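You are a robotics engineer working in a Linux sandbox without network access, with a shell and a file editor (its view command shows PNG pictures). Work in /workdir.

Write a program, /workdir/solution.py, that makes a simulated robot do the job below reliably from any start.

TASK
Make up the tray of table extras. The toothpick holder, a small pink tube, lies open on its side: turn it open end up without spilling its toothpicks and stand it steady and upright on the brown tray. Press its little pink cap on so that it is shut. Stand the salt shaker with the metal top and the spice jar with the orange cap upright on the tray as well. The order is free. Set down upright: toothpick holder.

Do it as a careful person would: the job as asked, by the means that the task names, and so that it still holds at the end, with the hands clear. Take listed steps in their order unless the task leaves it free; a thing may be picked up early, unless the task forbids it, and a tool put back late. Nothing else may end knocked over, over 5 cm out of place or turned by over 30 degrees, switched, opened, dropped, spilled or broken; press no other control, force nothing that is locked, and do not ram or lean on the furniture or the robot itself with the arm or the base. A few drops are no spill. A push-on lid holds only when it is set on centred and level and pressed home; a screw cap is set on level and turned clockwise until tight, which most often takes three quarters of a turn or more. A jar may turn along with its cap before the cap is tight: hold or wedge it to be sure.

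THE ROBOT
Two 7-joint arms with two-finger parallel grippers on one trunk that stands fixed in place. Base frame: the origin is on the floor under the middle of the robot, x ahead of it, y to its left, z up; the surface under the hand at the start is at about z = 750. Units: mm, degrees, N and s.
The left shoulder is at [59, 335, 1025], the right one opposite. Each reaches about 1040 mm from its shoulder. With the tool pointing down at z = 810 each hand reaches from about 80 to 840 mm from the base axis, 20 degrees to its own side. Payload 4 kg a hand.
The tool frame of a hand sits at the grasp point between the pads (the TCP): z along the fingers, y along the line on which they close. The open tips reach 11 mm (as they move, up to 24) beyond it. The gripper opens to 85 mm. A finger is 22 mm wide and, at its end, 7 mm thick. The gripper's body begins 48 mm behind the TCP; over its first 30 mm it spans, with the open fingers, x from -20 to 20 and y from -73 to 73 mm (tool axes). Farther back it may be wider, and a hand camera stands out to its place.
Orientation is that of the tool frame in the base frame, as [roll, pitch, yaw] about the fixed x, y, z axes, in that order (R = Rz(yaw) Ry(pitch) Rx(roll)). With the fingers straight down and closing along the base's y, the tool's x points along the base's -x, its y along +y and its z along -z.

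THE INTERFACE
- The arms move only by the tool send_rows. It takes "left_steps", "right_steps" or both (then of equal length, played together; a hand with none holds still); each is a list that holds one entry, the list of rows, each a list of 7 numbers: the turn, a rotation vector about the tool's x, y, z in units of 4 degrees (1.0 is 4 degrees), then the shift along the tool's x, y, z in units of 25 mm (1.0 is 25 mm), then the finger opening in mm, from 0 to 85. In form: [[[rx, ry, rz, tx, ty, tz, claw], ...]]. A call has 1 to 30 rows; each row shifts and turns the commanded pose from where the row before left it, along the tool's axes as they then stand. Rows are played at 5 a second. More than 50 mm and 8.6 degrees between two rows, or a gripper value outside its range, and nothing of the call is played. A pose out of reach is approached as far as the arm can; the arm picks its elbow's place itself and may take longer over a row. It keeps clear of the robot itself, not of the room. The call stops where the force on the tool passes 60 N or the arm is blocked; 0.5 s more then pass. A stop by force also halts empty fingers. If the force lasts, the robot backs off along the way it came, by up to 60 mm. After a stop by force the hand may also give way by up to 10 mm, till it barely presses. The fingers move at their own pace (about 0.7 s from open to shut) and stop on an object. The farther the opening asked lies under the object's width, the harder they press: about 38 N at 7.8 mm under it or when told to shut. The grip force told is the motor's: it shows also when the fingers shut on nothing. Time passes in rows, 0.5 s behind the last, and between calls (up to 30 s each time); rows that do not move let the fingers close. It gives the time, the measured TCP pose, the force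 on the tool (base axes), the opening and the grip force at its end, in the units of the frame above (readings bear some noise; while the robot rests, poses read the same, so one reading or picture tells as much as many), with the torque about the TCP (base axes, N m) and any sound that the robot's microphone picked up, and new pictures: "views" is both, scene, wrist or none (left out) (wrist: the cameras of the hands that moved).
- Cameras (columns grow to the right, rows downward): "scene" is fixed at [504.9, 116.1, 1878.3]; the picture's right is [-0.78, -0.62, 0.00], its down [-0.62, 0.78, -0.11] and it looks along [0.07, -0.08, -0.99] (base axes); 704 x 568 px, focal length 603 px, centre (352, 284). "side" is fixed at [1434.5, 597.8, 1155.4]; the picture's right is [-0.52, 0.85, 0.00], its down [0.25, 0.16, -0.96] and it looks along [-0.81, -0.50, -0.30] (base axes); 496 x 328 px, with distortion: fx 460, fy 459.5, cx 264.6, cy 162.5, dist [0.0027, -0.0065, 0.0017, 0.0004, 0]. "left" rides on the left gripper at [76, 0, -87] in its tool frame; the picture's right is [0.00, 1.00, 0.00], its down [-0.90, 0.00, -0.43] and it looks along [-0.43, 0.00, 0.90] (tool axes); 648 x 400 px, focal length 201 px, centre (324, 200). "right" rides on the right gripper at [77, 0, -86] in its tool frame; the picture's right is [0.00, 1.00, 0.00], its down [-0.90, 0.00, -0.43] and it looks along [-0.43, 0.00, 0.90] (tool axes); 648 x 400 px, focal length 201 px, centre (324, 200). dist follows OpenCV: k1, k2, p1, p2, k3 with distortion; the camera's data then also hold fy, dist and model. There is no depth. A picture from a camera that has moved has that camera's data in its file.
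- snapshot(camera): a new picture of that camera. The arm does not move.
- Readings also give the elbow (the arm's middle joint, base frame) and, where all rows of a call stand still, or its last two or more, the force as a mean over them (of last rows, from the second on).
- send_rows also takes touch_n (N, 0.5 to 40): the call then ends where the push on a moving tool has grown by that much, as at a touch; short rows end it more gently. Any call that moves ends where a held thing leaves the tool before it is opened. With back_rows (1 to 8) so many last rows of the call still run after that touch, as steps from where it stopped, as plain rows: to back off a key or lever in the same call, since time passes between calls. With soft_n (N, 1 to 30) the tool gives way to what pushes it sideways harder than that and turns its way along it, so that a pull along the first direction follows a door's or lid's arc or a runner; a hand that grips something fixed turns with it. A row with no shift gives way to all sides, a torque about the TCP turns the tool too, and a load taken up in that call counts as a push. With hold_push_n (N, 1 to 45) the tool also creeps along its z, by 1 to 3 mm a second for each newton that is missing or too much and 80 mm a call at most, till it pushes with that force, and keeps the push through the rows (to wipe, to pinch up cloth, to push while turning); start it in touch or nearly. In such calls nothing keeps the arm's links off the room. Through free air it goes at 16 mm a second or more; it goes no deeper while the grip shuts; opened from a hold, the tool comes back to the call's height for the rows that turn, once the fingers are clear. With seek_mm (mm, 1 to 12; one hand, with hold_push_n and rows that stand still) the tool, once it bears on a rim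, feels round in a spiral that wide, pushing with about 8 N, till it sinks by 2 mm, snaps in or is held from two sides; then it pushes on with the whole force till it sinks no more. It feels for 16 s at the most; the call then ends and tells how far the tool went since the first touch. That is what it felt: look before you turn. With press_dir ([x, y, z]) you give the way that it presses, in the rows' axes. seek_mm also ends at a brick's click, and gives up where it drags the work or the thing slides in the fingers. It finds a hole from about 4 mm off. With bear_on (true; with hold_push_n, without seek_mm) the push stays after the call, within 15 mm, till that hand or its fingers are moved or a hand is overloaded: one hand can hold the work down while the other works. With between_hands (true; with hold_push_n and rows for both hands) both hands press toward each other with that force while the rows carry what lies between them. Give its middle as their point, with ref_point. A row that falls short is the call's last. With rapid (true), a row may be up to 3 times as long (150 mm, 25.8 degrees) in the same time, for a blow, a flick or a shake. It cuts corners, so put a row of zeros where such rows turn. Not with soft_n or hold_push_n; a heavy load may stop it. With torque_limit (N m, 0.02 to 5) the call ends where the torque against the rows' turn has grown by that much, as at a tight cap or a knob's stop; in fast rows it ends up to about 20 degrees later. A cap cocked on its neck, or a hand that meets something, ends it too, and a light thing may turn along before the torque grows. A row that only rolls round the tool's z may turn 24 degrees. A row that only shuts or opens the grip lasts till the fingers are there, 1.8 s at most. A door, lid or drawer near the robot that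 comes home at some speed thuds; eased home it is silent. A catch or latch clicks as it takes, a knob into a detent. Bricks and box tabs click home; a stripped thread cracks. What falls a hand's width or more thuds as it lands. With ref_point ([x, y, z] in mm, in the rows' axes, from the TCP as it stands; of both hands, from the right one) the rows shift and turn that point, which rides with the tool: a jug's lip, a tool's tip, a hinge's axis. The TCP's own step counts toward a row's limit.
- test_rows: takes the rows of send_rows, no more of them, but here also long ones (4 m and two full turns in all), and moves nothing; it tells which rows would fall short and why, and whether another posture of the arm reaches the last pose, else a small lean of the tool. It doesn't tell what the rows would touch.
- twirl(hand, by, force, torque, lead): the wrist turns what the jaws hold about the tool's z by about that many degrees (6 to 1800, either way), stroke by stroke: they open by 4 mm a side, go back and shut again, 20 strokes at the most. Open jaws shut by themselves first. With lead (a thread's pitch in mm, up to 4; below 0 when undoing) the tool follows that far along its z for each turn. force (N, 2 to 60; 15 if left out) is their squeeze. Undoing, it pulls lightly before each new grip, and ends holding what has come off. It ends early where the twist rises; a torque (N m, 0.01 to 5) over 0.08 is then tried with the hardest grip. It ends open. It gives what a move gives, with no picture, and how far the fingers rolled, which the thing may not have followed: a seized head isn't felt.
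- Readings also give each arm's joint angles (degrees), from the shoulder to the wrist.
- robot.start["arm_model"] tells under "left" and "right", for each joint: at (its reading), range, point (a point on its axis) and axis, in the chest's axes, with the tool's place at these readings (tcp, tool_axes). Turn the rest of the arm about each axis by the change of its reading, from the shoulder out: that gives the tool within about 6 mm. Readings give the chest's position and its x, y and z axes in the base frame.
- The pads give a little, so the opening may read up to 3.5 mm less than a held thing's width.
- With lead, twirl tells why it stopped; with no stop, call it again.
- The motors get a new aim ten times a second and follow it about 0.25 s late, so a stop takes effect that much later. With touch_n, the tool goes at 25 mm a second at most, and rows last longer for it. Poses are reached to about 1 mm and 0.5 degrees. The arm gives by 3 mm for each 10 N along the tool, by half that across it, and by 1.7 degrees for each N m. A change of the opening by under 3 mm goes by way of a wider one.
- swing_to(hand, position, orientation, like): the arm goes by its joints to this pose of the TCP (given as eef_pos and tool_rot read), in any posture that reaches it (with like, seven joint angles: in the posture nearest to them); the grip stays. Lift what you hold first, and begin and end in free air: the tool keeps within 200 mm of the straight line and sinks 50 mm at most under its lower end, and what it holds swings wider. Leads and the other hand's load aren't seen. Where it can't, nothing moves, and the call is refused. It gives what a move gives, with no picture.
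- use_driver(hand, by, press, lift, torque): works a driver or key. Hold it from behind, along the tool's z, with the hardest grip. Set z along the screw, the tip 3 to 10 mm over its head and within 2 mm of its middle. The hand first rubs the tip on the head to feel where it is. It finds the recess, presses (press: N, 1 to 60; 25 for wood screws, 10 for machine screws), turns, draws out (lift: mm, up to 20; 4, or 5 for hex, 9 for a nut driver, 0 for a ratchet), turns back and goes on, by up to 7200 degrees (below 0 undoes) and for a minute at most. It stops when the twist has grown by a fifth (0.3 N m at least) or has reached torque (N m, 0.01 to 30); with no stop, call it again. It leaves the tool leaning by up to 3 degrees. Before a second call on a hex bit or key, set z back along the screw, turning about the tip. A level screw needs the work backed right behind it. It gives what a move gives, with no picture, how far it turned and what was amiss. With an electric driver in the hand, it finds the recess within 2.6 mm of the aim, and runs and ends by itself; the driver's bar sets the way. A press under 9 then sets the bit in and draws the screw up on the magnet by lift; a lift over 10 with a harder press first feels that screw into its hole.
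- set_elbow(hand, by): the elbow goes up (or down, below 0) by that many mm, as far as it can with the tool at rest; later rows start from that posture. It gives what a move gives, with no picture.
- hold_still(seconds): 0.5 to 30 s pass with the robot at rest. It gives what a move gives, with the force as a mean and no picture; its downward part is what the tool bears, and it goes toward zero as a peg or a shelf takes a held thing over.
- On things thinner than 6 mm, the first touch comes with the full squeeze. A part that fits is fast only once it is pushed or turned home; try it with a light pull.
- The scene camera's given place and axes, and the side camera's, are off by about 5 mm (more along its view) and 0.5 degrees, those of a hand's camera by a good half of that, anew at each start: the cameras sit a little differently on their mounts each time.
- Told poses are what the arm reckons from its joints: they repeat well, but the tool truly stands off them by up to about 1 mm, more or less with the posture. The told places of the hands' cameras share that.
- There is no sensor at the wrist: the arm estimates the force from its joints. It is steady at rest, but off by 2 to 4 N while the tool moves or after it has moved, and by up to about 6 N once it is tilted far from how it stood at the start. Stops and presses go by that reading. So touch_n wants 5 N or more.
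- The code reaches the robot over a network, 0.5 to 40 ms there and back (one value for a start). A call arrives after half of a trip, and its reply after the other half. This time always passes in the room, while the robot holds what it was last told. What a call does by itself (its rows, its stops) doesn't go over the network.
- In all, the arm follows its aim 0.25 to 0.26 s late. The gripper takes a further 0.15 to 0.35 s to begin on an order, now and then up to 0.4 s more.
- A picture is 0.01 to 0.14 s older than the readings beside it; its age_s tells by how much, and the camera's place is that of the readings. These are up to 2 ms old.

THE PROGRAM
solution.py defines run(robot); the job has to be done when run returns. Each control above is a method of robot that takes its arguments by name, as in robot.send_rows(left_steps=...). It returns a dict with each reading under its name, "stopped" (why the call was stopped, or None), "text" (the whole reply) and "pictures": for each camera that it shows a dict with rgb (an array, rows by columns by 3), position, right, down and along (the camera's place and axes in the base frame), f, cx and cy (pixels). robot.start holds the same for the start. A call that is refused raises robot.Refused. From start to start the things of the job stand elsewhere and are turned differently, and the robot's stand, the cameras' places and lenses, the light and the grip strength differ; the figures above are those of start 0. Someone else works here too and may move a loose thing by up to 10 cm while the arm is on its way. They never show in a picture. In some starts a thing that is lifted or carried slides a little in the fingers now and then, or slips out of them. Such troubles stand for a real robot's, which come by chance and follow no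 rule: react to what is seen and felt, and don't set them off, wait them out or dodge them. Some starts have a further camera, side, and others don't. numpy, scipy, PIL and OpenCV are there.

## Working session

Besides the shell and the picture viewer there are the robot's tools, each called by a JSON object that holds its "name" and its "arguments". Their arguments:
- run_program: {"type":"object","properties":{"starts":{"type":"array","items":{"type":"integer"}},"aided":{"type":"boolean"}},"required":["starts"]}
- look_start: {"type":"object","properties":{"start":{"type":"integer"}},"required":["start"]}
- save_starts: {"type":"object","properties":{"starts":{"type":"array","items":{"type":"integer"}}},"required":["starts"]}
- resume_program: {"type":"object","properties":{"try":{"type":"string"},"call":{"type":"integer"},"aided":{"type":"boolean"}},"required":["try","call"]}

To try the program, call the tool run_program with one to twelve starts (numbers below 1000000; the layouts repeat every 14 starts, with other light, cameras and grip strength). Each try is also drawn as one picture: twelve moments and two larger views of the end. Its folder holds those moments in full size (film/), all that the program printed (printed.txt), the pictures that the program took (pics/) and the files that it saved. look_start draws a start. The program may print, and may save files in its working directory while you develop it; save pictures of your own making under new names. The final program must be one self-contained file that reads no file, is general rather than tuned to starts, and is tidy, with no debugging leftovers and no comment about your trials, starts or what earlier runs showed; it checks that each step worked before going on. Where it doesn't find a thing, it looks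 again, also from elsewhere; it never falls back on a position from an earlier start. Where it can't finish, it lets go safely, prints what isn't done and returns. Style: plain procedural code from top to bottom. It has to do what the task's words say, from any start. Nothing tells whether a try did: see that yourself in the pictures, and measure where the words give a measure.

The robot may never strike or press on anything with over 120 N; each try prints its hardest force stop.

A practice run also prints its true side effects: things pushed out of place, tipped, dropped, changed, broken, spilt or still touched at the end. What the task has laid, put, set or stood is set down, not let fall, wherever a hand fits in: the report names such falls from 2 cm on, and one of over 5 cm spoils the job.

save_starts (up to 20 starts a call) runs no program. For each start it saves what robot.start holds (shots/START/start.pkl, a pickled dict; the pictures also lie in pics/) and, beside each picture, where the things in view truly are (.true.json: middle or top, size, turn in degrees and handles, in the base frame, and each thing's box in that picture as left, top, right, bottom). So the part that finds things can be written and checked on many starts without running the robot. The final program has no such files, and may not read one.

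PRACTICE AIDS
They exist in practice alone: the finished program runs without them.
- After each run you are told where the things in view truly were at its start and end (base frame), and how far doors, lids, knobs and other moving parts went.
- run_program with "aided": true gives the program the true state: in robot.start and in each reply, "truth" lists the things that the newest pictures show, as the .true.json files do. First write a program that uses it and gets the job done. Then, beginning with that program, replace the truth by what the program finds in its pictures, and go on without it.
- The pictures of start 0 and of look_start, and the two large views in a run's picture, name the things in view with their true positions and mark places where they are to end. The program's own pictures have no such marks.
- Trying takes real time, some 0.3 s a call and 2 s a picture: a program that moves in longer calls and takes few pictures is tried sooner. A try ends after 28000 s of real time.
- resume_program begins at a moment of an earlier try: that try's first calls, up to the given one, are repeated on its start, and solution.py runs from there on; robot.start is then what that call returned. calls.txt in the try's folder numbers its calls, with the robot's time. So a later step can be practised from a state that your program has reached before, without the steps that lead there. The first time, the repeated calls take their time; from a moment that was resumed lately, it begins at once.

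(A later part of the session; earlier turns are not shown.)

```bash
cd /workdir; cat src/d_steps.py
```

```text
# ---------------------------------------------------------------- finding the things

def look_from(point, direction, distance):
    """A picture of a point by a hand camera from about this direction and distance, or None."""
    count = 12000
    cameras = point + distance * (direction + random.uniform(-0.25, 0.25, (count, 3)))
    poses = np.column_stack([cameras, random.uniform(-180, 180, count), random.uniform(-10, 70, count)])
    poses[:, :3] -= axes_of(poses) @ CAMERA_PLACE
    rays = ((point - cameras)[:, None] @ axes_of(poses))[:, 0]
    usable = (rays @ [-0.24, 0, 0.97] > 0.955 * size_of(rays)) & (poses[:, 2] > HOVER - 10)
    begun = begin_best(poses[:, None], np.where(usable, 8 * size_of((cameras - point) / distance - direction), np.inf))
    return look(begun[0]) if begun else None


def pictures_from_above():
    """Hand-camera pictures that together cover the table."""
    for x, y in ((550, 0), (800, 250), (800, -250), (350, -300), (350, 300)):
        picture = look_from(np.array([x, y, TABLE]), UP, 420)
        if picture:
            yield picture


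def is_same(thing, other, within):
    turned = thing["lying"] and abs(wrap(thing["heading"] - other["heading"], 180)) > 20
    return thing["lying"] == other["lying"] and size_of(thing["at"] - other["at"]) < within and not turned


def doubts(name, thing):
    """How often a close look has shown that the thing does not rest like this."""
    return sum(is_same(thing, mistake, 35) for mistake in job["mistakes"][name])


def likeliest(name, found):
    return min(found, key=lambda thing: thing["misfit"] + 0.3 * doubts(name, thing))


def is_done(name):
    if name == CAP:
        return job["shut"]
    thing = job["things"].get(name)
    return thing is not None and not thing["lying"] and inside_tray(thing["at"]) > 40


def note_tray(picture):
    """Find the tray in the picture; true if it is not where it was known to be.  What is on it has gone along."""
    tray, known = find_tray(picture), job.get("tray")
    if tray and known:
        turn = wrap(tray["heading"] - known["heading"], 180)
        if size_of(tray["at"] - known["at"]) < 15 and abs(turn) < 5:
            return False
        for thing in job["things"].values():
            if inside_tray(thing["at"]) > 20:
                thing["at"] = tray["at"] + (thing["at"] - known["at"]) @ toward([turn, turn + 90])
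    if tray:
        job["tray"] = tray
    return bool(tray)


def calibrate_hand_camera(hand):
    """Find how far a hand camera sits off its told place, from the outline of the open fingertips in its picture."""
    picture = developed(hand, job["now"]["pictures"][hand])
    inner = reading(hand, "width") / 2
    corners = np.array([[10, inner + 7, 1.5], [10, inner + 7, 8.5], [10, inner, 8.5], [-10, inner, 8.5],
                        [-10, inner, -21.5]])
    edge = np.vstack([np.linspace(start, end, 12)[1:-1] for start, end in zip(corners, corners[1:])])
    outward = np.repeat([[0, 0.8, 0], [0, 0, 1], [0, -0.8, 0], [-0.8, -0.8, 0]], 10, 0)
    edge, outward = (np.vstack([half, half * [1, -1, 1]]) @ tool_axes(hand).T for half in (edge, outward))
    shade = np.log(cv2.GaussianBlur(picture["image"].mean(-1), (0, 0), 0.7) + 0.03)
    best = np.zeros(3)
    for step in (1.6, 0.5, 0.15):
        offsets = best + step * np.array(list(itertools.product(range(-5, 6), repeat=3)))
        points = reading(hand, "eef_pos") + edge - offsets[:, None]
        contrast = sample(picture, shade, points + outward)[0] - sample(picture, shade, points - outward)[0]
        best = offsets[np.argmax(np.tanh(contrast / 0.6).mean(1) - 0.0003 * size_of(offsets) ** 2)]
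    job["mount offset"][hand] = camera_axes(picture) @ best


def calibrate_scene_camera():
    """Find how far the scene camera sits off its told place, from things that a hand camera sees as well."""
    scene, *close = (developed(camera, job["now"]["pictures"][camera]) for camera in ("scene", *HANDS))
    offsets = []
    for name in (HOLDER, CAP, SPICE):
        found = [thing for picture in close for thing in likenesses(name, picture)[:1]]
        offsets += [a["at"] - b["at"] for b in likenesses(name, scene)[:1] for a in found if is_same(a, b, 35)]
    if offsets:
        job["mount offset"]["scene"] = camera_axes(scene)[:, :2] @ np.median(offsets, 0)


def survey():
    """With the arms out of the way, bring what is known of the tray, the things and the clutter up to date."""
    for hand in HANDS:
        park(hand)
    picture = job["scene"] = look("scene")
    job.setdefault("first scene", picture)
    note_tray(picture)
    if "tray" not in job and not any(note_tray(view) for view in pictures_from_above()):
        return False
    for name in NAMES[:3] if job["shut"] else NAMES:
        known = job["things"].get(name)
        found = likenesses(name, picture, known if is_done(name) else None)
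        if known and any(is_same(known, thing, 25) for thing in found):
            continue
        found = [thing for thing in found if not (known and doubts(name, thing))]
        if found:
            job["things"][name] = likeliest(name, found)
    job["clutter"] = clutter_map(picture)
    return True


def search(name):
    """Look for a thing with the hand cameras."""
    found = []
    for picture in pictures_from_above():
        found += likenesses(name, picture)
        if found and name != SALT:
            break
    if found:
        job["things"][name] = likeliest(name, found)


def sight(name, picture):
    """Find a thing again in a close picture and note where it is; if it is not there, forget it and give None."""
    known = job["things"].pop(name)
    found = likenesses(name, picture, known)
    if not (found and is_same(found[0], known, 25)):
        job["mistakes"][name].append(known)
    elif known.get("ends known"):
        heading = known["heading"] + wrap(found[0]["heading"] - known["heading"], 180)
        found[0].update({"heading": heading, "ends known": True})
    if found:
        job["things"][name] = found[0]
    return job["things"].get(name)


def find_open_end():
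    """Look into the lying holder's ends, and head it from the open end to the closed one."""
    holder = job["things"][HOLDER]
    shades = {}
    for heading in holder["heading"] + np.array([0, 180]):
        end = placed(HOLDER, dict(holder, heading=heading), UP * LENGTH[HOLDER])
        picture = look_from(end, np.array([*(-0.65 * toward(heading)), 0.76]), 240)
        if picture:
            seen = sight(HOLDER, picture)
            if not (seen and is_same(seen, holder, 25)):
                return False
            heading += wrap(seen["heading"] - heading, 180)
            shades[heading] = mouth_shade(picture, dict(seen, heading=heading))
    if not shades:
        return False
    darkest = min(shades, key=shades.get)
    job["things"][HOLDER].update({"heading": darkest + 180 * (len(shades) == 1 and shades[darkest] > 0.98),
                                  "ends known": True})
    return True


# ---------------------------------------------------------------- picking up and setting down

def tray_spots(count, margin):
    tray = job["tray"]
    local = random.uniform(margin - TRAY_HALF, TRAY_HALF - margin, (count, 2))
    return tray["at"] + local @ toward([tray["heading"], tray["heading"] + 90])


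def shoulder_distances(point):
    return np.array([size_of(point - SHOULDER[hand][:2]) for hand in HANDS])


def holder_spot():
    """The place on the tray that is kept for the holder: near its cap, and if it can be in reach of the same hand."""
    cap, spots = job["things"].get(CAP, job["tray"])["at"], tray_spots(2000, 95)
    stretch = 5 * np.maximum(shoulder_distances(spots) - 610, 0) + 300 * (shoulder_distances(cap)[:, None] > 680)
    return spots[np.argmin(size_of(spots - cap) + stretch.min(0))]


def middle_height(name, lying):
    return RADIUS[name] if lying else LENGTH[name] / 2


def grip_poses(name, lying, at, yaw, lean):
    """Poses in which the pads hold a thing that rests at these places; a low thing is held by the fingertips."""
    height, behind = GRIP_HEIGHT.get(name), np.zeros(len(yaw))
    if lying or name == CAP:
        slant = np.radians(lean)
        height = 3.5 + FINGER_REACH * np.cos(slant) + FINGER_HALF_WIDTH * np.abs(np.sin(slant))
        behind = np.minimum((height - middle_height(name, lying)) * np.tan(slant), 11)
    at = at - behind[:, None] * toward(yaw)
    return np.column_stack([at, ground_at(at) + height, yaw, lean])


def paths_between(pick, lifted, over, put, detour=0.0):
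    """Paths of eight poses: above the thing, at it, lifted, midway, over its place, at that, drawn back, above."""
    midway = (lifted + over) / 2
    midway[:, :2] += np.reshape(detour, (-1, 1)) * toward(bearing(over - lifted) + 90)
    back = changed(put, back=50)
    return np.stack([at_height(pick, HOVER), pick, lifted, midway, over, put, back, at_height(back, HOVER)], 1)


def random_grips(name, count):
    """Yaws and leans at which the thing may be gripped, and a cost for each."""
    thing = job["things"][name]
    if name == CAP and not thing["lying"]:
        askew, lean = random.choice([0, 1], (2, count)) * random.uniform([[-45], [0]], [[45], [35]], (2, count))
        return thing["heading"] + random.choice([0, 90, 180, 270], count) + askew, lean, np.abs(askew) / 3 + lean / 10
    if thing["lying"]:
        yaw, lean = thing["heading"] + random.choice([0, 180], count), random.uniform(-20, 50, count)
    else:
        yaw, lean = random.uniform(-180, 180, count), random.uniform(15, 68, count)
    return yaw, lean, np.abs(lean - 25) / 25


def carrying_paths(name, spots, yaw, lean, turns):
    """Paths at random heights and with random detours that take a thing to these spots; and a cost for each."""
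    thing, count = job["things"][name], len(spots)
    pick = grip_poses(name, thing["lying"], thing["at"], yaw, lean)
    put = grip_poses(name, thing["lying"], spots, yaw + turns, lean)
    tilt = -5 * np.cos(np.radians(yaw - thing["heading"])) * thing["lying"]
    height = TRAY_RIM + random.choice([12, 12, 12, 45, 105], count)
    detour = random.choice([0, 1], count) * random.uniform(-150, 150, count)
    paths = paths_between(pick, changed(pick, up=height - ground_at(pick), lean=tilt),
                          changed(put, up=height - ground_at(put), lean=tilt), put, detour)
    length = size_of(np.diff(paths[:, 2:5, :2], axis=1)).sum(1)
    return paths, np.abs(turns) / 90 + length / 150 + (height - TRAY_RIM) / 6


def turning_paths(name, spots, headings):
    """Paths that grip a thing at these spots on the tray at a slant and give it a quarter turn about its middle."""
    lying = job["things"][name]["lying"]
    before, after = middle_height(name, lying), middle_height(name, not lying)
    pick = grip_poses(name, lying, spots, headings, np.full(len(spots), 50.0))
    behind = max(11, 28 - after)
    pick[:, :2] = spots - behind * toward(headings)
    put = changed(pick, lean=-90)
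    put[:, :2] = spots + (pick[:, 2:3] - TRAY_FLOOR - before) * toward(headings)
    put[:, 2] = TRAY_FLOOR + after + behind
    return paths_between(pick, changed(pick, up=16), changed(put, up=14), put)


def holds(hand):
    return job["opening"][hand] == 0 and reading(hand, "width") > 5


def come_down(name, hand, path):
    """Go from the path's first pose to its second, at the thing, correcting the path by sight; true on arrival."""
    planned, pick = job["things"][name], path[1]
    for pose in (path[0], (path[0] + path[1]) / 2):
        if pose[2] < HOVER and not move(hand, at_height(pick, pose[2]), touch_n=12):
            return False
        seen = sight(name, look(hand))
        if not (seen and is_same(seen, planned, 25)):
            return False
        period = 180 if planned["lying"] else 90 if name == CAP else 1
        shift = np.array([*(seen["at"] - planned["at"]), 0, wrap(seen["heading"] - planned["heading"], period), 0])
        pick = path[1] + shift
    path[:3] += shift
    return move(hand, pick, step=5, touch_n=12)


def pick_up(name, hand, path):
    """Come down on the thing and grip it; true if it is held."""
    if not come_down(name, hand, path):
        return False
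    set_fingers(hand, 0.0)
    if abs(reading(hand, "width") + 1.5 - 2 * RADIUS[name]) > 6:
        set_fingers(hand, OPENING[name])
        job["mistakes"][name].append(job["things"].pop(name))
        return False
    return True


def is_free(point):
    """Whether a thing may be set down here: off the tray's rim, and clear of the other things and the clutter."""
    clutter = sample(job["scene"], job["clutter"], np.array([[[*point[:2], TABLE]]]))[0]
    return abs(inside_tray(point) - 10) > 40 and clutter.item() < 0.1


def carry_along(hand, poses):
    """Take the held thing through the poses in short stages; true if it arrives.

    A change in the fingers' opening tells that it is sliding out.  It is then taken no further than to a free place.
    """
    width, sliding = reading(hand, "width"), False
    for pose in np.concatenate(list(stretches(np.array(poses)[None])), 1)[0]:
        if not (move(hand, changed(pose, up=25 * sliding), step=18) and holds(hand)):
            return False
        if sliding or abs(reading(hand, "width") - width) > 1.2:
            if is_free(pose):
                return False
            sliding = True
            move(hand, changed(pose, up=25))
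    return holds(hand)


def lower(hand, pose):
    """Let the held thing down till it rests, which it should at this pose; true if it does."""
    if pose_of(hand)[2] > pose[2] + 40:
        move(hand, changed(pose, up=30), touch_n=8)
    for _ in range(4):
        height = pose_of(hand)[2]
        if move(hand, changed(pose, up=-8), step=1.5, touch_n=6):
            return False
        if pose_of(hand)[2] < pose[2] + 3 or pose_of(hand)[2] > height - 2:
            break
    return True


def let_go(name, hand):
    """Open the fingers and draw the hand back and up."""
    set_fingers(hand, OPENING[name])
    back = changed(pose_of(hand), back=50)
    move(hand, back, at_height(back, max(HOVER, back[2])))


def relocate(name, paths, costs, spots, headings, lying):
    """Take a thing along the best of these paths, to rest at its spot and heading; false if none can be begun."""
    begun = begin_best(paths, costs, name)
    if begun is None:
        return False
    hand, index = begun
    path = paths[index]
    if not pick_up(name, hand, path):
        return True
    arrived = carry_along(hand, [*path[1:4], at_height(path[5], path[4, 2]) if lying else path[4]])
    if holds(hand):
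        lower(hand, path[5] if arrived else at_height(pose_of(hand), path[5, 2]))
    arrived = arrived and holds(hand)
    let_go(name, hand)
    if arrived:
        job["things"][name].update(at=spots[index], heading=headings[index], lying=lying)
        sight(name, look(hand))
    else:
        del job["things"][name]
        job["cap fell"] |= name == CAP
    if name == CAP and lying:
        job["misses"] = 0
    return True


# ---------------------------------------------------------------- the steps of the job

def carry(name, spots, turns, costs):
    """Carry a thing, as it stands or lies, to one of these spots."""
    thing = job["things"][name]
    yaw, lean, awkward = random_grips(name, len(spots))
    paths, effort = carrying_paths(name, spots, yaw, lean, turns)
    return relocate(name, paths, costs + awkward + effort, spots, thing["heading"] + turns, thing["lying"])


def spot_costs(name, spots):
    """The holder belongs at the spot kept for it, its cap near by and in reach, and a shaker well clear of them."""
    holder = job["things"][HOLDER]["at"] if is_done(HOLDER) else holder_spot()
    away = size_of(spots - holder)
    if name == CAP:
        reach = shoulder_distances(spots)[shoulder_distances(holder).argmin()]
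        return np.abs(away - 120) / 30 + np.maximum(reach - 620, 0) / 5
    return away / 20 if name == HOLDER else np.maximum(270 - away, 0) / 15


def carry_to_tray(name):
    """Carry a standing thing to a good place on the tray."""
    spots = tray_spots(30000, 62)
    return carry(name, spots, random.uniform(-90, 90, len(spots)), spot_costs(name, spots))


def bring_nearer(name):
    """Move a thing to a better place on the tray or, where no hand reaches that far, part of the way."""
    spots = tray_spots(30000, 62)
    spots += (job["things"][name]["at"] - spots) * np.maximum(random.uniform(-0.8, 0.8, (len(spots), 1)), 0)
    costs = np.where(np.abs(inside_tray(spots) - 8) > 50, spot_costs(name, spots), np.inf)
    return carry(name, spots, random.uniform(-90, 90, len(spots)), costs)


def roll_clear(name):
    """Roll a lying thing away from the tray's rim, with the open fingers astride it just above the rim."""
    thing, count = job["things"][name], 2000
    yaw, lean, awkward = random_grips(name, count)
    first = changed(grip_poses(name, True, thing["at"], yaw, lean), up=TRAY_RIM - 1 - ground_at(thing["at"]))
    last = first.copy()
    last[:, :2] += random.uniform(-70, 70, (count, 1)) * toward(yaw + 90)
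    gain = np.abs(inside_tray(last) - 8) - np.abs(inside_tray(first) - 8)
    paths = paths_between(first, (first + last) / 2, last, last)
    begun = begin_best(paths, np.where(gain > 15, awkward - gain / 2, np.inf), name)
    if begun and come_down(name, begun[0], paths[begun[1]]):
        move(begun[0], last[begun[1]], step=4, touch_n=12)
        del job["things"][name]
    return bool(begun)


def lay_on_tray(name):
    """Lay a thing on the tray where and how a hand can then turn it."""
    spots, headings = tray_spots(4000, 70), random.uniform(-180, 180, 4000)
    ratings = rated(turning_paths(name, spots, headings), spot_costs(name, spots), name)
    if not ratings:
        return False
    draws = random.integers(len(ratings), size=10000)
    costs, chosen = (np.array([rating[part] for rating in ratings])[draws] for part in (0, 1))
    thing = job["things"][name]
    return carry(name, spots[chosen], wrap(headings[chosen] - thing["heading"], 360 if thing["lying"] else 90), costs)


def turn_up(name):
    """On the tray, turn a lying thing top up, or tip an upside-down cap onto its edge."""
    thing = job["things"][name]
    headings = thing["heading"] + np.arange(0, 1 if thing["lying"] else 360, 90)
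    spots = np.tile(thing["at"], (len(headings), 1))
    thing["ends known"] = True
    return inside_tray(thing["at"]) > 55 and relocate(name, turning_paths(name, spots, headings), 0 * headings,
                                                      spots, headings, not thing["lying"])


def outline_of(name, thing, picture):
    """The pink outline in the picture that lies nearest to where the thing should show."""
    expected = project(picture, placed(name, thing, coloured_part(name))).mean(0)
    return min(outlines(picture, "pink"), key=lambda outline: size_of(outline.mean(0) - expected),
               default=expected[None])


def cap_in_hand(hand, picture, grip_height):
    """How far ahead of the TCP the held cap's middle is, going by where its rear edge shows."""
    pose = pose_of(hand)
    cap = dict(at=pose[:2], heading=pose[3], lying=False, rise=pose[2] - grip_height - ground_at(pose))
    height, half = RINGS[CAP][2]
    strip = level_grid((-30, -4), (0, 4), height, 0.2)
    ahead, colours = strip[:, 0, 0], sample(picture, picture["image"], placed(CAP, cap, strip))[0].mean(1)
    pink = colours[:, 0] - colours[:, 1]
    return ahead[np.argmax(pink > (pink[ahead < -27].mean() + pink[abs(ahead + 7) < 2].mean()) / 2)] + half


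def aim_cap(hand, beside, grip_height, gripped):
    """Look at the holder from two sides; the pose that centres the cap over it, or None if either has shifted."""
    views, held = [], []
    for side in (-1, 1):
        pose = beside.copy()
        pose[:2] += 32 * side * toward(beside[3] + 90)
        if not (move(hand, pose, step=12) and holds(hand)):
            return None
        picture = look(hand)
        views.append((picture, outline_of(HOLDER, job["things"][HOLDER], picture)))
        held.append(cap_in_hand(hand, picture, grip_height))
    holder = fit_outline(HOLDER, job["things"][HOLDER], views, free_height=True)
    if holder["misfit"] > 1.5 or not is_same(holder, job["things"][HOLDER], 20) or abs(np.mean(held) - gripped) > 2:
        return None
    job["things"][HOLDER].update(at=holder["at"], heading=holder["heading"])
    yaw = beside[3] + wrap(holder["heading"] - beside[3], 90)
    return np.array([*(holder["at"] - gripped * toward(yaw)), beside[2], yaw, 0.0])


def snapped():
    return job["heard"][-1:] == ["snap"]


def press_with_fingertips(hand):
    """Let go of the cap that sits in the holder's mouth and press on its top; if it does not snap, grip it again."""
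    seated, above = pose_of(hand), changed(pose_of(hand), up=16)
    set_fingers(hand, OPENING[CAP])
    for force in (14, 24):
        if move(hand, above) and not snapped():
            set_fingers(hand, 0.0)
            move(hand, changed(seated, up=-13), step=1.0, touch_n=force)
    if move(hand, above) and not snapped():
        set_fingers(hand, OPENING[CAP])
        move(hand, changed(seated, up=2), step=3, touch_n=8)
        set_fingers(hand, 0.0)


def press_cap(hand, path):
    """Carry the gripped cap to the holder, set it on and press till it snaps home; true if it did."""
    job["heard"] = []
    grip_height = pose_of(hand)[2] - ground_at(pose_of(hand))
    gripped = cap_in_hand(hand, look(hand), grip_height)
    home = TRAY_FLOOR + CAP_SEAT + grip_height
    beside, clear = path[4], at_height(path[4], home + 16)
    if not carry_along(hand, path[1:5]):
        return False
    for _ in range(3):
        aim = aim_cap(hand, beside, grip_height, gripped)
        if aim is None:
            return False
        aim[:2] += 1.8 * (job["misses"] > 0) * toward(137 * job["misses"])
        if move(hand, clear, at_height(aim, clear[2]), step=12) and move(hand, at_height(aim, home + 10)):
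            move(hand, at_height(aim, home - 19), step=1.0, touch_n=16)
            if holds(hand) and not snapped() and pose_of(hand)[2] < home + 1.5:
                press_with_fingertips(hand)
            if snapped():
                return True
            job["misses"] += holds(hand)
        move(hand, at_height(pose_of(hand), clear[2]), clear, beside, step=12)
    return False


def put_cap_on():
    """Fetch the cap and press it on; false if no hand can bring it over in one go."""
    cap, holder, count = job["things"][CAP], job["things"][HOLDER], 1500
    yaw = cap["heading"] + random.choice([0, 90, 180, 270], count)
    turns = wrap(holder["heading"] - cap["heading"], 90) + random.choice([-180, -90, 0, 90, 180], count)
    beside = holder["at"] - 58 * toward(yaw + turns)
    paths, costs = carrying_paths(CAP, beside, yaw, np.zeros(count), turns)
    rests = paths[:, 5].copy()
    paths[:, 5] = paths[:, 6] = changed(rests, up=CAP_SEAT + 25)
    paths[:, 6:, :2] = holder["at"]
    usable = (inside_tray(beside) > 42) & (paths[:, 4, 2] < TRAY_RIM + 60)
    begun = begin_best(paths, np.where(usable, costs, np.inf), CAP)
    if begun is None:
        return False
    hand, path = begun[0], paths[begun[1]]
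    if pick_up(CAP, hand, path):
        if not press_cap(hand, path):
            if holds(hand) and move(hand, path[4]):
                lower(hand, rests[begun[1]])
            job["cap fell"] |= not holds(hand)
        let_go(CAP, hand)
        del job["things"][CAP]
        job["shut"] = snapped()
    return True


def seat_loose_cap():
    """If the cap has dropped onto the holder, square it up from two sides and press it; false if it is not there.

    A cap that will not snap in even then is the wrong way up, and is set down on the tray to be turned over.
    """
    holder, spots = job["things"][HOLDER], tray_spots(2000, 70)
    yaw = holder["heading"] + random.choice([0, 90, 180, 270], len(spots))
    rests = grip_poses(CAP, False, spots, yaw, 0 * yaw)
    seats = changed(grip_poses(CAP, False, holder["at"], yaw, 0 * yaw), up=LENGTH[HOLDER] - 2)
    squeezes = changed(seats, up=-7.5)
    across = squeezes + [0, 0, 0, 90, 0]
    paths = np.stack([at_height(across, HOVER), across, squeezes, seats, changed(seats, up=12),
                      changed(rests, up=LENGTH[HOLDER] + 10), rests, at_height(rests, HOVER)], 1)
    begun = begin_best(paths, spot_costs(CAP, spots))
    if begun is None:
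        return False
    hand, path = begun[0], paths[begun[1]]
    job["heard"] = []
    for pose in path[1:3]:
        if not move(hand, pose, step=5, touch_n=12):
            return False
        set_fingers(hand, 2 * RADIUS[CAP] - 3)
        set_fingers(hand, 70.0)
    if move(hand, path[3]):
        set_fingers(hand, 0.0)
    there = holds(hand)
    if there:
        press_with_fingertips(hand)
        job["shut"] = snapped()
        if not job["shut"]:
            job.update({"cap fell": True, "misses": job["misses"] + 3})
            if move(hand, *path[4:6]) and holds(hand):
                lower(hand, path[6])
    let_go(CAP, hand)
    return there


def upside_down():
    """Whether the cap has failed to go in so often that it must be the wrong way up, as it may be after a fall."""
    return job["misses"] >= (3 if job["cap fell"] else 9)


def advance(name):
    """Take a thing one step nearer to how it has to end; false if no way to do so is found."""
    if name not in job["things"]:
        search(name)
    thing = job["things"].get(name)
    if name == CAP and (thing is None or size_of(thing["at"] - job["things"][HOLDER]["at"]) < 25):
        job["things"].pop(CAP, None)
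        return seat_loose_cap()
    if thing is None:
        return False
    if not (thing["lying"] or name == CAP and upside_down()):
        return is_done(name) or (put_cap_on() if name == CAP else carry_to_tray(name)) or bring_nearer(name)
    if name == HOLDER and not thing.get("ends known") and not find_open_end():
        return False
    return turn_up(name) or lay_on_tray(name) or bring_nearer(name) or thing["lying"] and roll_clear(name)


def inspect():
    """Look closely at each thing on the tray, and note what is not as it should be."""
    for name in filter(is_done, NAMES[:3]):
        picture = look_from(np.array([*job["things"][name]["at"], TRAY_FLOOR + LENGTH[name]]), UP, 220)
        seen = picture and sight(name, picture)
        if seen and name == HOLDER and not seen["lying"]:
            job["shut"] &= bool(mouth_shade(picture, seen) > 0.7)


def get_ready(robot):
    """Begin the record of the job and calibrate the cameras from the first pictures."""
    job.update({"robot": robot, "now": robot.start, "white": {}, "mount offset": {}, "things": {},
                "mistakes": {name: [] for name in NAMES}, "opening": dict.fromkeys(HANDS, 85.0), "heard": [],
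                "begun": [], "shut": False, "misses": 0, "cap fell": False})
    for hand in HANDS:
        calibrate_hand_camera(hand)
    calibrate_scene_camera()


def run(robot):
    """Survey the table, take one step with the first unfinished thing, and so on; end with a close inspection."""
    get_ready(robot)
    for hand in HANDS:
        rise(hand)
    goes = dict.fromkeys(NAMES, 0)
    inspected = False
    while survey():
        things = job["things"]
        order = sorted((SALT, SPICE), key=lambda name: things[name]["at"][0] if name in things else np.inf)
        order += [HOLDER, CAP] if is_done(HOLDER) else [HOLDER]
        waiting = [name for name in order if not is_done(name) and goes[name] < MOST_GOES]
        if waiting:
            goes[waiting[0]] += 1
            if not advance(waiting[0]):
                goes[waiting[0]] += 2
                things.pop(waiting[0], None)
        elif inspected:
            break
        else:
            inspect()
        inspected = not waiting
    for name in NAMES:
        if "tray" not in job or not is_done(name):
            print(f"Not done: the {name} is not {'pressed on' if name == CAP else 'upright on the tray'}.")
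```

```bash
cd /workdir; cat src/b_see.py
```

```text
# ---------------------------------------------------------------- pictures

def camera_axes(picture):
    return np.array([picture["right"], picture["down"], picture["along"]])


def developed(camera, picture):
    """The picture with its camera's colour cast and mounting error taken out."""
    image = picture["rgb"].astype(np.float32) / 255
    if camera not in job["white"]:
        hsv = cv2.cvtColor(image, cv2.COLOR_RGB2HSV)
        grey = (hsv[..., 1] < 0.3) & (hsv[..., 2] > np.percentile(hsv[..., 2], 40))
        job["white"][camera] = np.median(image[grey], 0)
    position = picture["position"] + job["mount offset"].get(camera, np.zeros(3)) @ camera_axes(picture)
    return dict(picture, camera=camera, position=position, image=image * 0.5 / job["white"][camera])


def look(camera):
    return developed(camera, job["robot"].snapshot(camera=camera)["pictures"][camera])


def project(picture, points):
    offset = points - picture["position"]
    depth = np.maximum(offset @ picture["along"], 1)
    return np.stack([picture["cx"] + picture["f"] * (offset @ picture["right"]) / depth,
                     picture["cy"] + picture["f"] * (offset @ picture["down"]) / depth], -1)


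def back_project(picture, pixels, height):
    """Where the rays through the pixel(s) meet this height."""
    slopes = (pixels - [picture["cx"], picture["cy"]]) / picture["f"]
    rays = picture["along"] + slopes @ camera_axes(picture)[:2]
    reach = (height - picture["position"][2]) / np.minimum(rays[..., 2:], -1e-3)
    return (picture["position"] + rays * reach)[..., :2]


def sample(picture, image, points):
    """The image's values at a two-dimensional array of points, and which of them are in view."""
    pixels = project(picture, points).astype(np.float32)
    in_view = np.all((pixels > 3) & (pixels < np.array(image.shape[1::-1]) - 4), -1)
    return cv2.remap(image, pixels, None, cv2.INTER_LINEAR, borderMode=cv2.BORDER_REPLICATE), in_view


def level_grid(low, high, height, step):
    x, y = np.meshgrid(np.arange(low[0], high[0], step), np.arange(low[1], high[1], step), indexing="ij")
    return np.stack([x, y, np.full_like(x, height)], -1)


def disc(radius):
    return cv2.getStructuringElement(cv2.MORPH_ELLIPSE, (2 * int(radius) + 1,) * 2)


def colour_mask(image, colour):
    """The pixels that are pink, one of three kinds of orange, or else brown."""
    hue, saturation, value = cv2.split(cv2.cvtColor(image, cv2.COLOR_RGB2HSV))
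    if colour == "pink":
        excess = (image[..., 0] + image[..., 2] - 2 * image[..., 1]) / (image.sum(-1) + 0.08)
        mask = (excess > 0.16) & (hue > 300) & (hue < 358)
    elif colour == "orange":
        mask = (hue > 8) & (hue < 27.5) & (saturation > 0.55) & (value > 0.15)
    elif colour in ("deep orange", "glossy orange"):
        mask = (hue > 8) & (hue < 25.5) & (saturation > 0.65) & (value > 0.12)
        if colour == "glossy orange":
            palest = np.interp(value, [0.33, 0.4, 0.5, 0.7], [1, 0.42, 0.3, 0.15])
            mask |= (hue > 3) & (hue < 25) & (saturation > palest)
    else:
        mask = (hue > 5) & (hue < 38) & (saturation > 0.15) & (saturation < 0.6) & (value > 0.07) & (value < 0.4)
    return mask.astype(np.uint8)


def outlines(picture, colour):
    """Outlines, in pixels, of the patches of this colour that lie wholly in the picture."""
    fine = cv2.resize(cv2.GaussianBlur(picture["image"], (0, 0), 0.6), None, fx=3, fy=3)
    mask = cv2.morphologyEx(colour_mask(fine, colour), cv2.MORPH_OPEN, disc(2 if colour == "pink" else 7))
    contours = cv2.findContours(mask, cv2.RETR_EXTERNAL, cv2.CHAIN_APPROX_SIMPLE)[0]
    return [np.float32(contour[:, 0] - 1) / 3 for contour in contours
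            if cv2.contourArea(contour) > 250 and np.all((contour > 0) & (contour < np.array(mask.shape[::-1]) - 1))]


def halves(outline):
    """The two parts of an outline that is cut from its deepest notch so that they are as little hollow as can be."""
    hull = cv2.convexHull(outline)
    outline = np.roll(outline, -np.argmax([cv2.pointPolygonTest(hull, point, True) for point in outline.tolist()]), 0)
    cuts = [(outline[:end + 1], np.vstack([outline[end:], outline[:1]])) for end in range(1, len(outline))]
    return min(cuts, key=lambda parts: sum(cv2.contourArea(cv2.convexHull(part)) for part in parts))


def fit_outline(name, guess, views, free_height=False):
    """Move a thing till its silhouette matches the outline in each (picture, outline); "misfit" is what remains."""
    local = coloured_part(name)
    normals = toward(np.arange(0, 360, 15)).T
    start = np.array([*guess["at"], guess["heading"], guess.get("rise", 0), 0.0])

    def moved(values):
        return dict(guess, at=values[:2], heading=values[2], rise=values[3])

    def gaps(values):
        points = placed(name, moved(values), local)
        found = []
        for picture, outline in views:
            scale = (points.mean(0) - picture["position"]) @ picture["along"] / picture["f"]
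            gap = (outline @ normals).max(0) - (project(picture, points) @ normals).max(0)
            found.append((gap - values[4]) * scale)
        return np.concatenate([*found, (values - start)[2:] * [0.003, 0.05 if free_height else 5, 1]])

    fit = least_squares(gaps, start, loss="soft_l1", f_scale=0.7, max_nfev=25)
    return dict(moved(fit.x), misfit=np.sqrt(np.mean(fit.fun ** 2)))


def jar_shows(picture, jar):
    """How well, from 0 to 1, the yellow spice and the white label show where they should if the jar lies like this."""
    bands = placed(SPICE, jar, ring_points([(height, 19) for height in (8, 14, 20, 56, 62, 68)])).reshape(2, -1, 3)
    hue, saturation, value = cv2.split(cv2.cvtColor(sample(picture, picture["image"], bands)[0], cv2.COLOR_RGB2HSV))
    yellow, white = (hue > 26) & (hue < 55) & (saturation > 0.55), (saturation < 0.3) & (value > 0.42)
    return min(1, (yellow | white)[0].mean() / 0.5, yellow[1].mean() / 0.5)


def best_fit(name, picture, outline):
    """The thing, standing or lying, that explains this outline best."""
    fits = [dict(misfit=np.inf)]
    middle = np.mean([height for height, _ in RINGS[name]])
    for lying in (False, True):
        patch = back_project(picture, outline, TABLE + (RADIUS[name] if lying else middle))
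        centre, sides, angle = cv2.minAreaRect(patch.astype(np.float32))
        if in_workspace(np.array(centre)) and 8 < min(sides) and 24 < max(sides) < 190:
            for heading in angle + np.arange(0, 360 if name == SPICE else 180, 90) if lying else (0, 45):
                at = centre + lying * (middle - LENGTH[name] / 2) * toward(heading)
                fits.append(fit_outline(name, dict(at=at, heading=heading, lying=lying), [(picture, outline)]))
                if lying and name == SPICE:
                    fits[-1]["misfit"] += 1.0 - 1.35 * jar_shows(picture, fits[-1])
    return min(fits, key=lambda fit: fit["misfit"])


def pink_things(picture, outline):
    """What a pink patch shows, by name: the holder, the cap, or both where they touch."""
    options = [{name: best_fit(name, picture, outline)} for name in (HOLDER, CAP)]
    if min(options[0][HOLDER]["misfit"], options[1][CAP]["misfit"]) > 0.7:
        options += [{HOLDER: best_fit(HOLDER, picture, first), CAP: best_fit(CAP, picture, second)}
                    for first, second in itertools.permutations(halves(outline))]
    return min(options, key=lambda things: sum(thing["misfit"] for thing in things.values()))


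def likenesses(name, picture, known=None):
    """What looks like this thing in the picture, or in its part near the known place; the best match comes first."""
    if name == SALT:
        bounds = (known["at"] - 160, known["at"] + 160) if known else WORKSPACE
        if known and not known["lying"] and picture["camera"] != "scene":
            found = standing_shakers(picture, *bounds) or lying_shakers(picture, *bounds)
        else:
            found = lying_shakers(picture, *bounds) or standing_shakers(picture, *bounds)
    elif name == SPICE:
        found = [best_fit(SPICE, picture, outline) for colour in ("orange", "deep orange", "glossy orange")
                 for outline in outlines(picture, colour)]
    else:
        found = [pink_things(picture, outline).get(name) for outline in outlines(picture, "pink")]
    found = [thing for thing in found if thing and thing["misfit"] < 2.2]
    if known:
        found = [thing for thing in found if size_of(thing["at"] - known["at"]) < 130]
    elif picture["camera"] != "scene":
        steep = 1.2 * (picture["position"][2] - TABLE)
        found = [thing for thing in found if size_of(thing["at"] - picture["position"][:2]) < steep]
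    return sorted(found, key=lambda thing: thing["misfit"])


def view_from_above(picture, low, high, height, step):
    """The picture laid flat at a height: its grid, what is in view, the brightness, its slope, and the tint."""
    grid = level_grid(low, high, height, step)
    blur = 0.45 * picture["f"] * step / (picture["position"][2] - height)
    view, in_view = sample(picture, cv2.GaussianBlur(picture["image"], (0, 0), max(blur, 0.3)), grid)
    shade = np.log(view.mean(-1) + 0.05)
    slope = np.stack(np.gradient(cv2.GaussianBlur(shade, (0, 0), 0.8)), -1)
    return grid, in_view, shade, slope, -np.diff(np.log(view + 0.05))


def mean_over(values, region):
    return cv2.filter2D(values, -1, region / region.sum())


def edge_facing(slope, angle):
    return np.abs(slope @ np.float32(toward(angle))) - np.abs(slope @ np.float32(toward(angle + 90)))


def peaks(score, least, radius):
    return map(tuple, np.argwhere((score == cv2.dilate(score, disc(radius))) & (score > least)))


def standing_shakers(picture, low, high):
    """Places that look like the salt shaker's top: a glinting, colourless disc of its size at its height."""
    step = 1.5
    grid, in_view, shade, slope, tints = view_from_above(picture, low, high, TABLE + DOME_HEIGHT, step)
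    rims, middle = [], disc(11 / step)
    for angle in range(0, 360, 15):
        edge = edge_facing(slope, angle)
        shifts = [-np.round(toward(angle) * (DOME_RADIUS + extra) / step).astype(int) for extra in (-1.5, 0, 1.5)]
        rims.append(np.max([np.roll(edge, shift, (0, 1)) for shift in shifts], 0))
    rim = cv2.GaussianBlur(np.clip(np.array(rims) / 0.1, -0.5, 1).mean(0), (0, 0), 0.7)
    glint = cv2.dilate(shade - cv2.medianBlur(shade, 5), disc(9 / step))
    grain = mean_over(np.abs(shade - cv2.GaussianBlur(shade, (0, 0), 1.5)), middle)
    tint = np.abs(mean_over(tints, middle) - [0.05, 0.13]).sum(-1)
    score = (rim + 0.3 * np.minimum(glint / 0.5, 1) + 0.3 * np.minimum(grain / 0.06, 1) - tint
             - 0.3 * np.maximum(np.abs(mean_over(shade, middle) - np.log(0.28)) - 0.3, 0))
    if "tray" in job:
        score += (inside_tray(grid) > 35) * np.maximum(0.3 - 3 * tint, 0)
    return [dict(at=grid[peak][:2], heading=0.0, lying=False, misfit=1.6 - score[peak])
            for peak in peaks(score * in_view, 1.05, 20 / step)]


def lying_shakers(picture, low, high):
    """Places that look like the salt shaker on its side: an even white body, a dark neck and a glinting top."""
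    step = 2.5
    grid, in_view, shade, slope, tints = view_from_above(picture, low, high, TRAY_FLOOR + RADIUS[SALT], step)
    grain = np.abs(shade - cv2.GaussianBlur(shade, (0, 0), 1.5))
    flaws = 2 * size_of(slope) + np.abs(tints).sum(-1) + np.maximum(np.log(0.33) - shade, 0)
    black = mean_over(np.float32(shade < np.log(0.15)), disc(40 / step))
    cells = level_grid((-50, -50), (51, 51), 0, step)[..., :2]
    headings, scores = np.arange(0, 360, 7.5), []
    for heading in headings:
        along, across = cells @ toward(heading), cells @ toward(heading + 90)
        foot, body, shoulder, neck, top = ((np.abs(along - middle) < half) & (np.abs(across) < 11)
                                           for middle, half in ((42, 2), (14, 19), (-12, 2), (-20, 5), (-34, 6)))
        crosswise, lengthwise = (np.clip(cv2.dilate(edge_facing(slope, heading + turn), disc(1)) / 0.09, -1, 1)
                                 for turn in (0, 90))
        edges = [mean_over(lengthwise, (np.abs(along - 6) < 32) & (np.abs(side * across - 17.5 - along / 16) < 1.5))
                 for side in (-1, 1)] + [mean_over(crosswise, foot), mean_over(crosswise, shoulder)]
        contrast = np.minimum(mean_over(shade, body) - mean_over(shade, neck), 0.6)
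        scores.append(0.4 * np.min(edges, 0) + 0.4 * np.mean(edges, 0) + 0.6 * contrast
                      + 4 * np.minimum(mean_over(grain, top), 0.1) - mean_over(flaws, body) - 2 * black)
    best, score = np.argmax(scores, 0), np.max(scores, 0) * in_view
    if picture["camera"] == "scene":
        first_shade = view_from_above(job["first scene"], low, high, TRAY_FLOOR + RADIUS[SALT], step)[2]
        score *= mean_over(np.abs(shade - first_shade), disc(40 / step)) > 0.1
    return [dict(at=grid[peak][:2], heading=headings[best[peak]], lying=True, misfit=1.6 - score[peak])
            for peak in peaks(score, 1.18, 30 / step)]


def find_tray(picture):
    """The tray as the rectangle of its size that is most brown inside and least brown around, or None."""
    step = 5.0
    grid = level_grid(WORKSPACE[0] - 200, WORKSPACE[1] + 200, TRAY_RIM - 4, step)
    brown = colour_mask(cv2.GaussianBlur(picture["image"], (0, 0), 2), "brown").astype(np.float32)
    view, in_view = sample(picture, brown, grid)
    view = (view - 0.4) * in_view
    cells = level_grid((-300, -300), (301, 301), 0, step)[..., :2]
    best = dict(score=0.0)
    for heading in np.arange(0, 180, 2.0):
        over = (np.abs(cells @ toward([heading, heading + 90]).T) - TRAY_HALF).max(-1)
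        kernel = (over < 0) * (1 + 2.0 * (over > -30)) - 3.0 * ((over >= 0) & (over < 30))
        scores = cv2.filter2D(view, -1, kernel / (0.6 * kernel[kernel > 0].sum() - 0.4 * kernel[kernel < 0].sum()))
        index = np.unravel_index(scores.argmax(), scores.shape)
        if scores[index] > best["score"]:
            best = dict(at=grid[index][:2], heading=heading, score=scores[index])
    return best if best["score"] > 0.35 else None


def mouth_shade(picture, holder):
    """Brightness of the holder's top end where an open mouth is dark, as a share of that where it is light."""
    top = LENGTH[HOLDER]
    if holder["lying"]:
        regions = level_grid((2, -9), (10, 10), top, 1.0), level_grid((-9, -7), (-2, 8), top, 1.0)
    else:
        regions = level_grid((-4, -4), (5, 5), top + 4, 1.0), ring_points([(top + 2, 13)], square=True)[None]
    dark, light = (sample(picture, picture["image"][..., 0], placed(HOLDER, holder, local))[0] for local in regions)
    return np.percentile(dark, 20) / np.median(light)


def clutter_map(picture):
    """Per pixel, how much of its surroundings shows something else than bare table, tray or the job's things."""
    pixels_per_mm = picture["f"] / (picture["position"][2] - TABLE)
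    image = cv2.GaussianBlur(picture["image"], (0, 0), 0.8)
    shade = np.log(image.mean(-1) + 0.05)
    lines = (np.abs(shade - cv2.medianBlur(shade, 5)) > 0.06) | (np.hypot(*np.gradient(shade)) > 0.09)
    vivid = cv2.cvtColor(image + 0.03, cv2.COLOR_RGB2HSV)[..., 1] > 0.28
    mask = cv2.morphologyEx((lines | vivid).astype(np.uint8), cv2.MORPH_CLOSE, disc(15 * pixels_per_mm))
    tray = job["tray"]
    corners = tray["at"] + np.array(list(itertools.product(*zip(-TRAY_HALF - 12, TRAY_HALF + 12)))) @ toward(
        [tray["heading"], tray["heading"] + 90])
    known = [np.column_stack([corners, np.full(4, TRAY_RIM - 10)])]
    for name, thing in job["things"].items():
        known.append(placed(name, thing, ring_points([(-8, RADIUS[name] + 12), (LENGTH[name] + 8, RADIUS[name] + 12)])))
    for points in known:
        cv2.fillConvexPoly(mask, cv2.convexHull(project(picture, points).astype(np.int32)), 0)
    return cv2.GaussianBlur(mask.astype(np.float32), (0, 0), 9 * pixels_per_mm)
```

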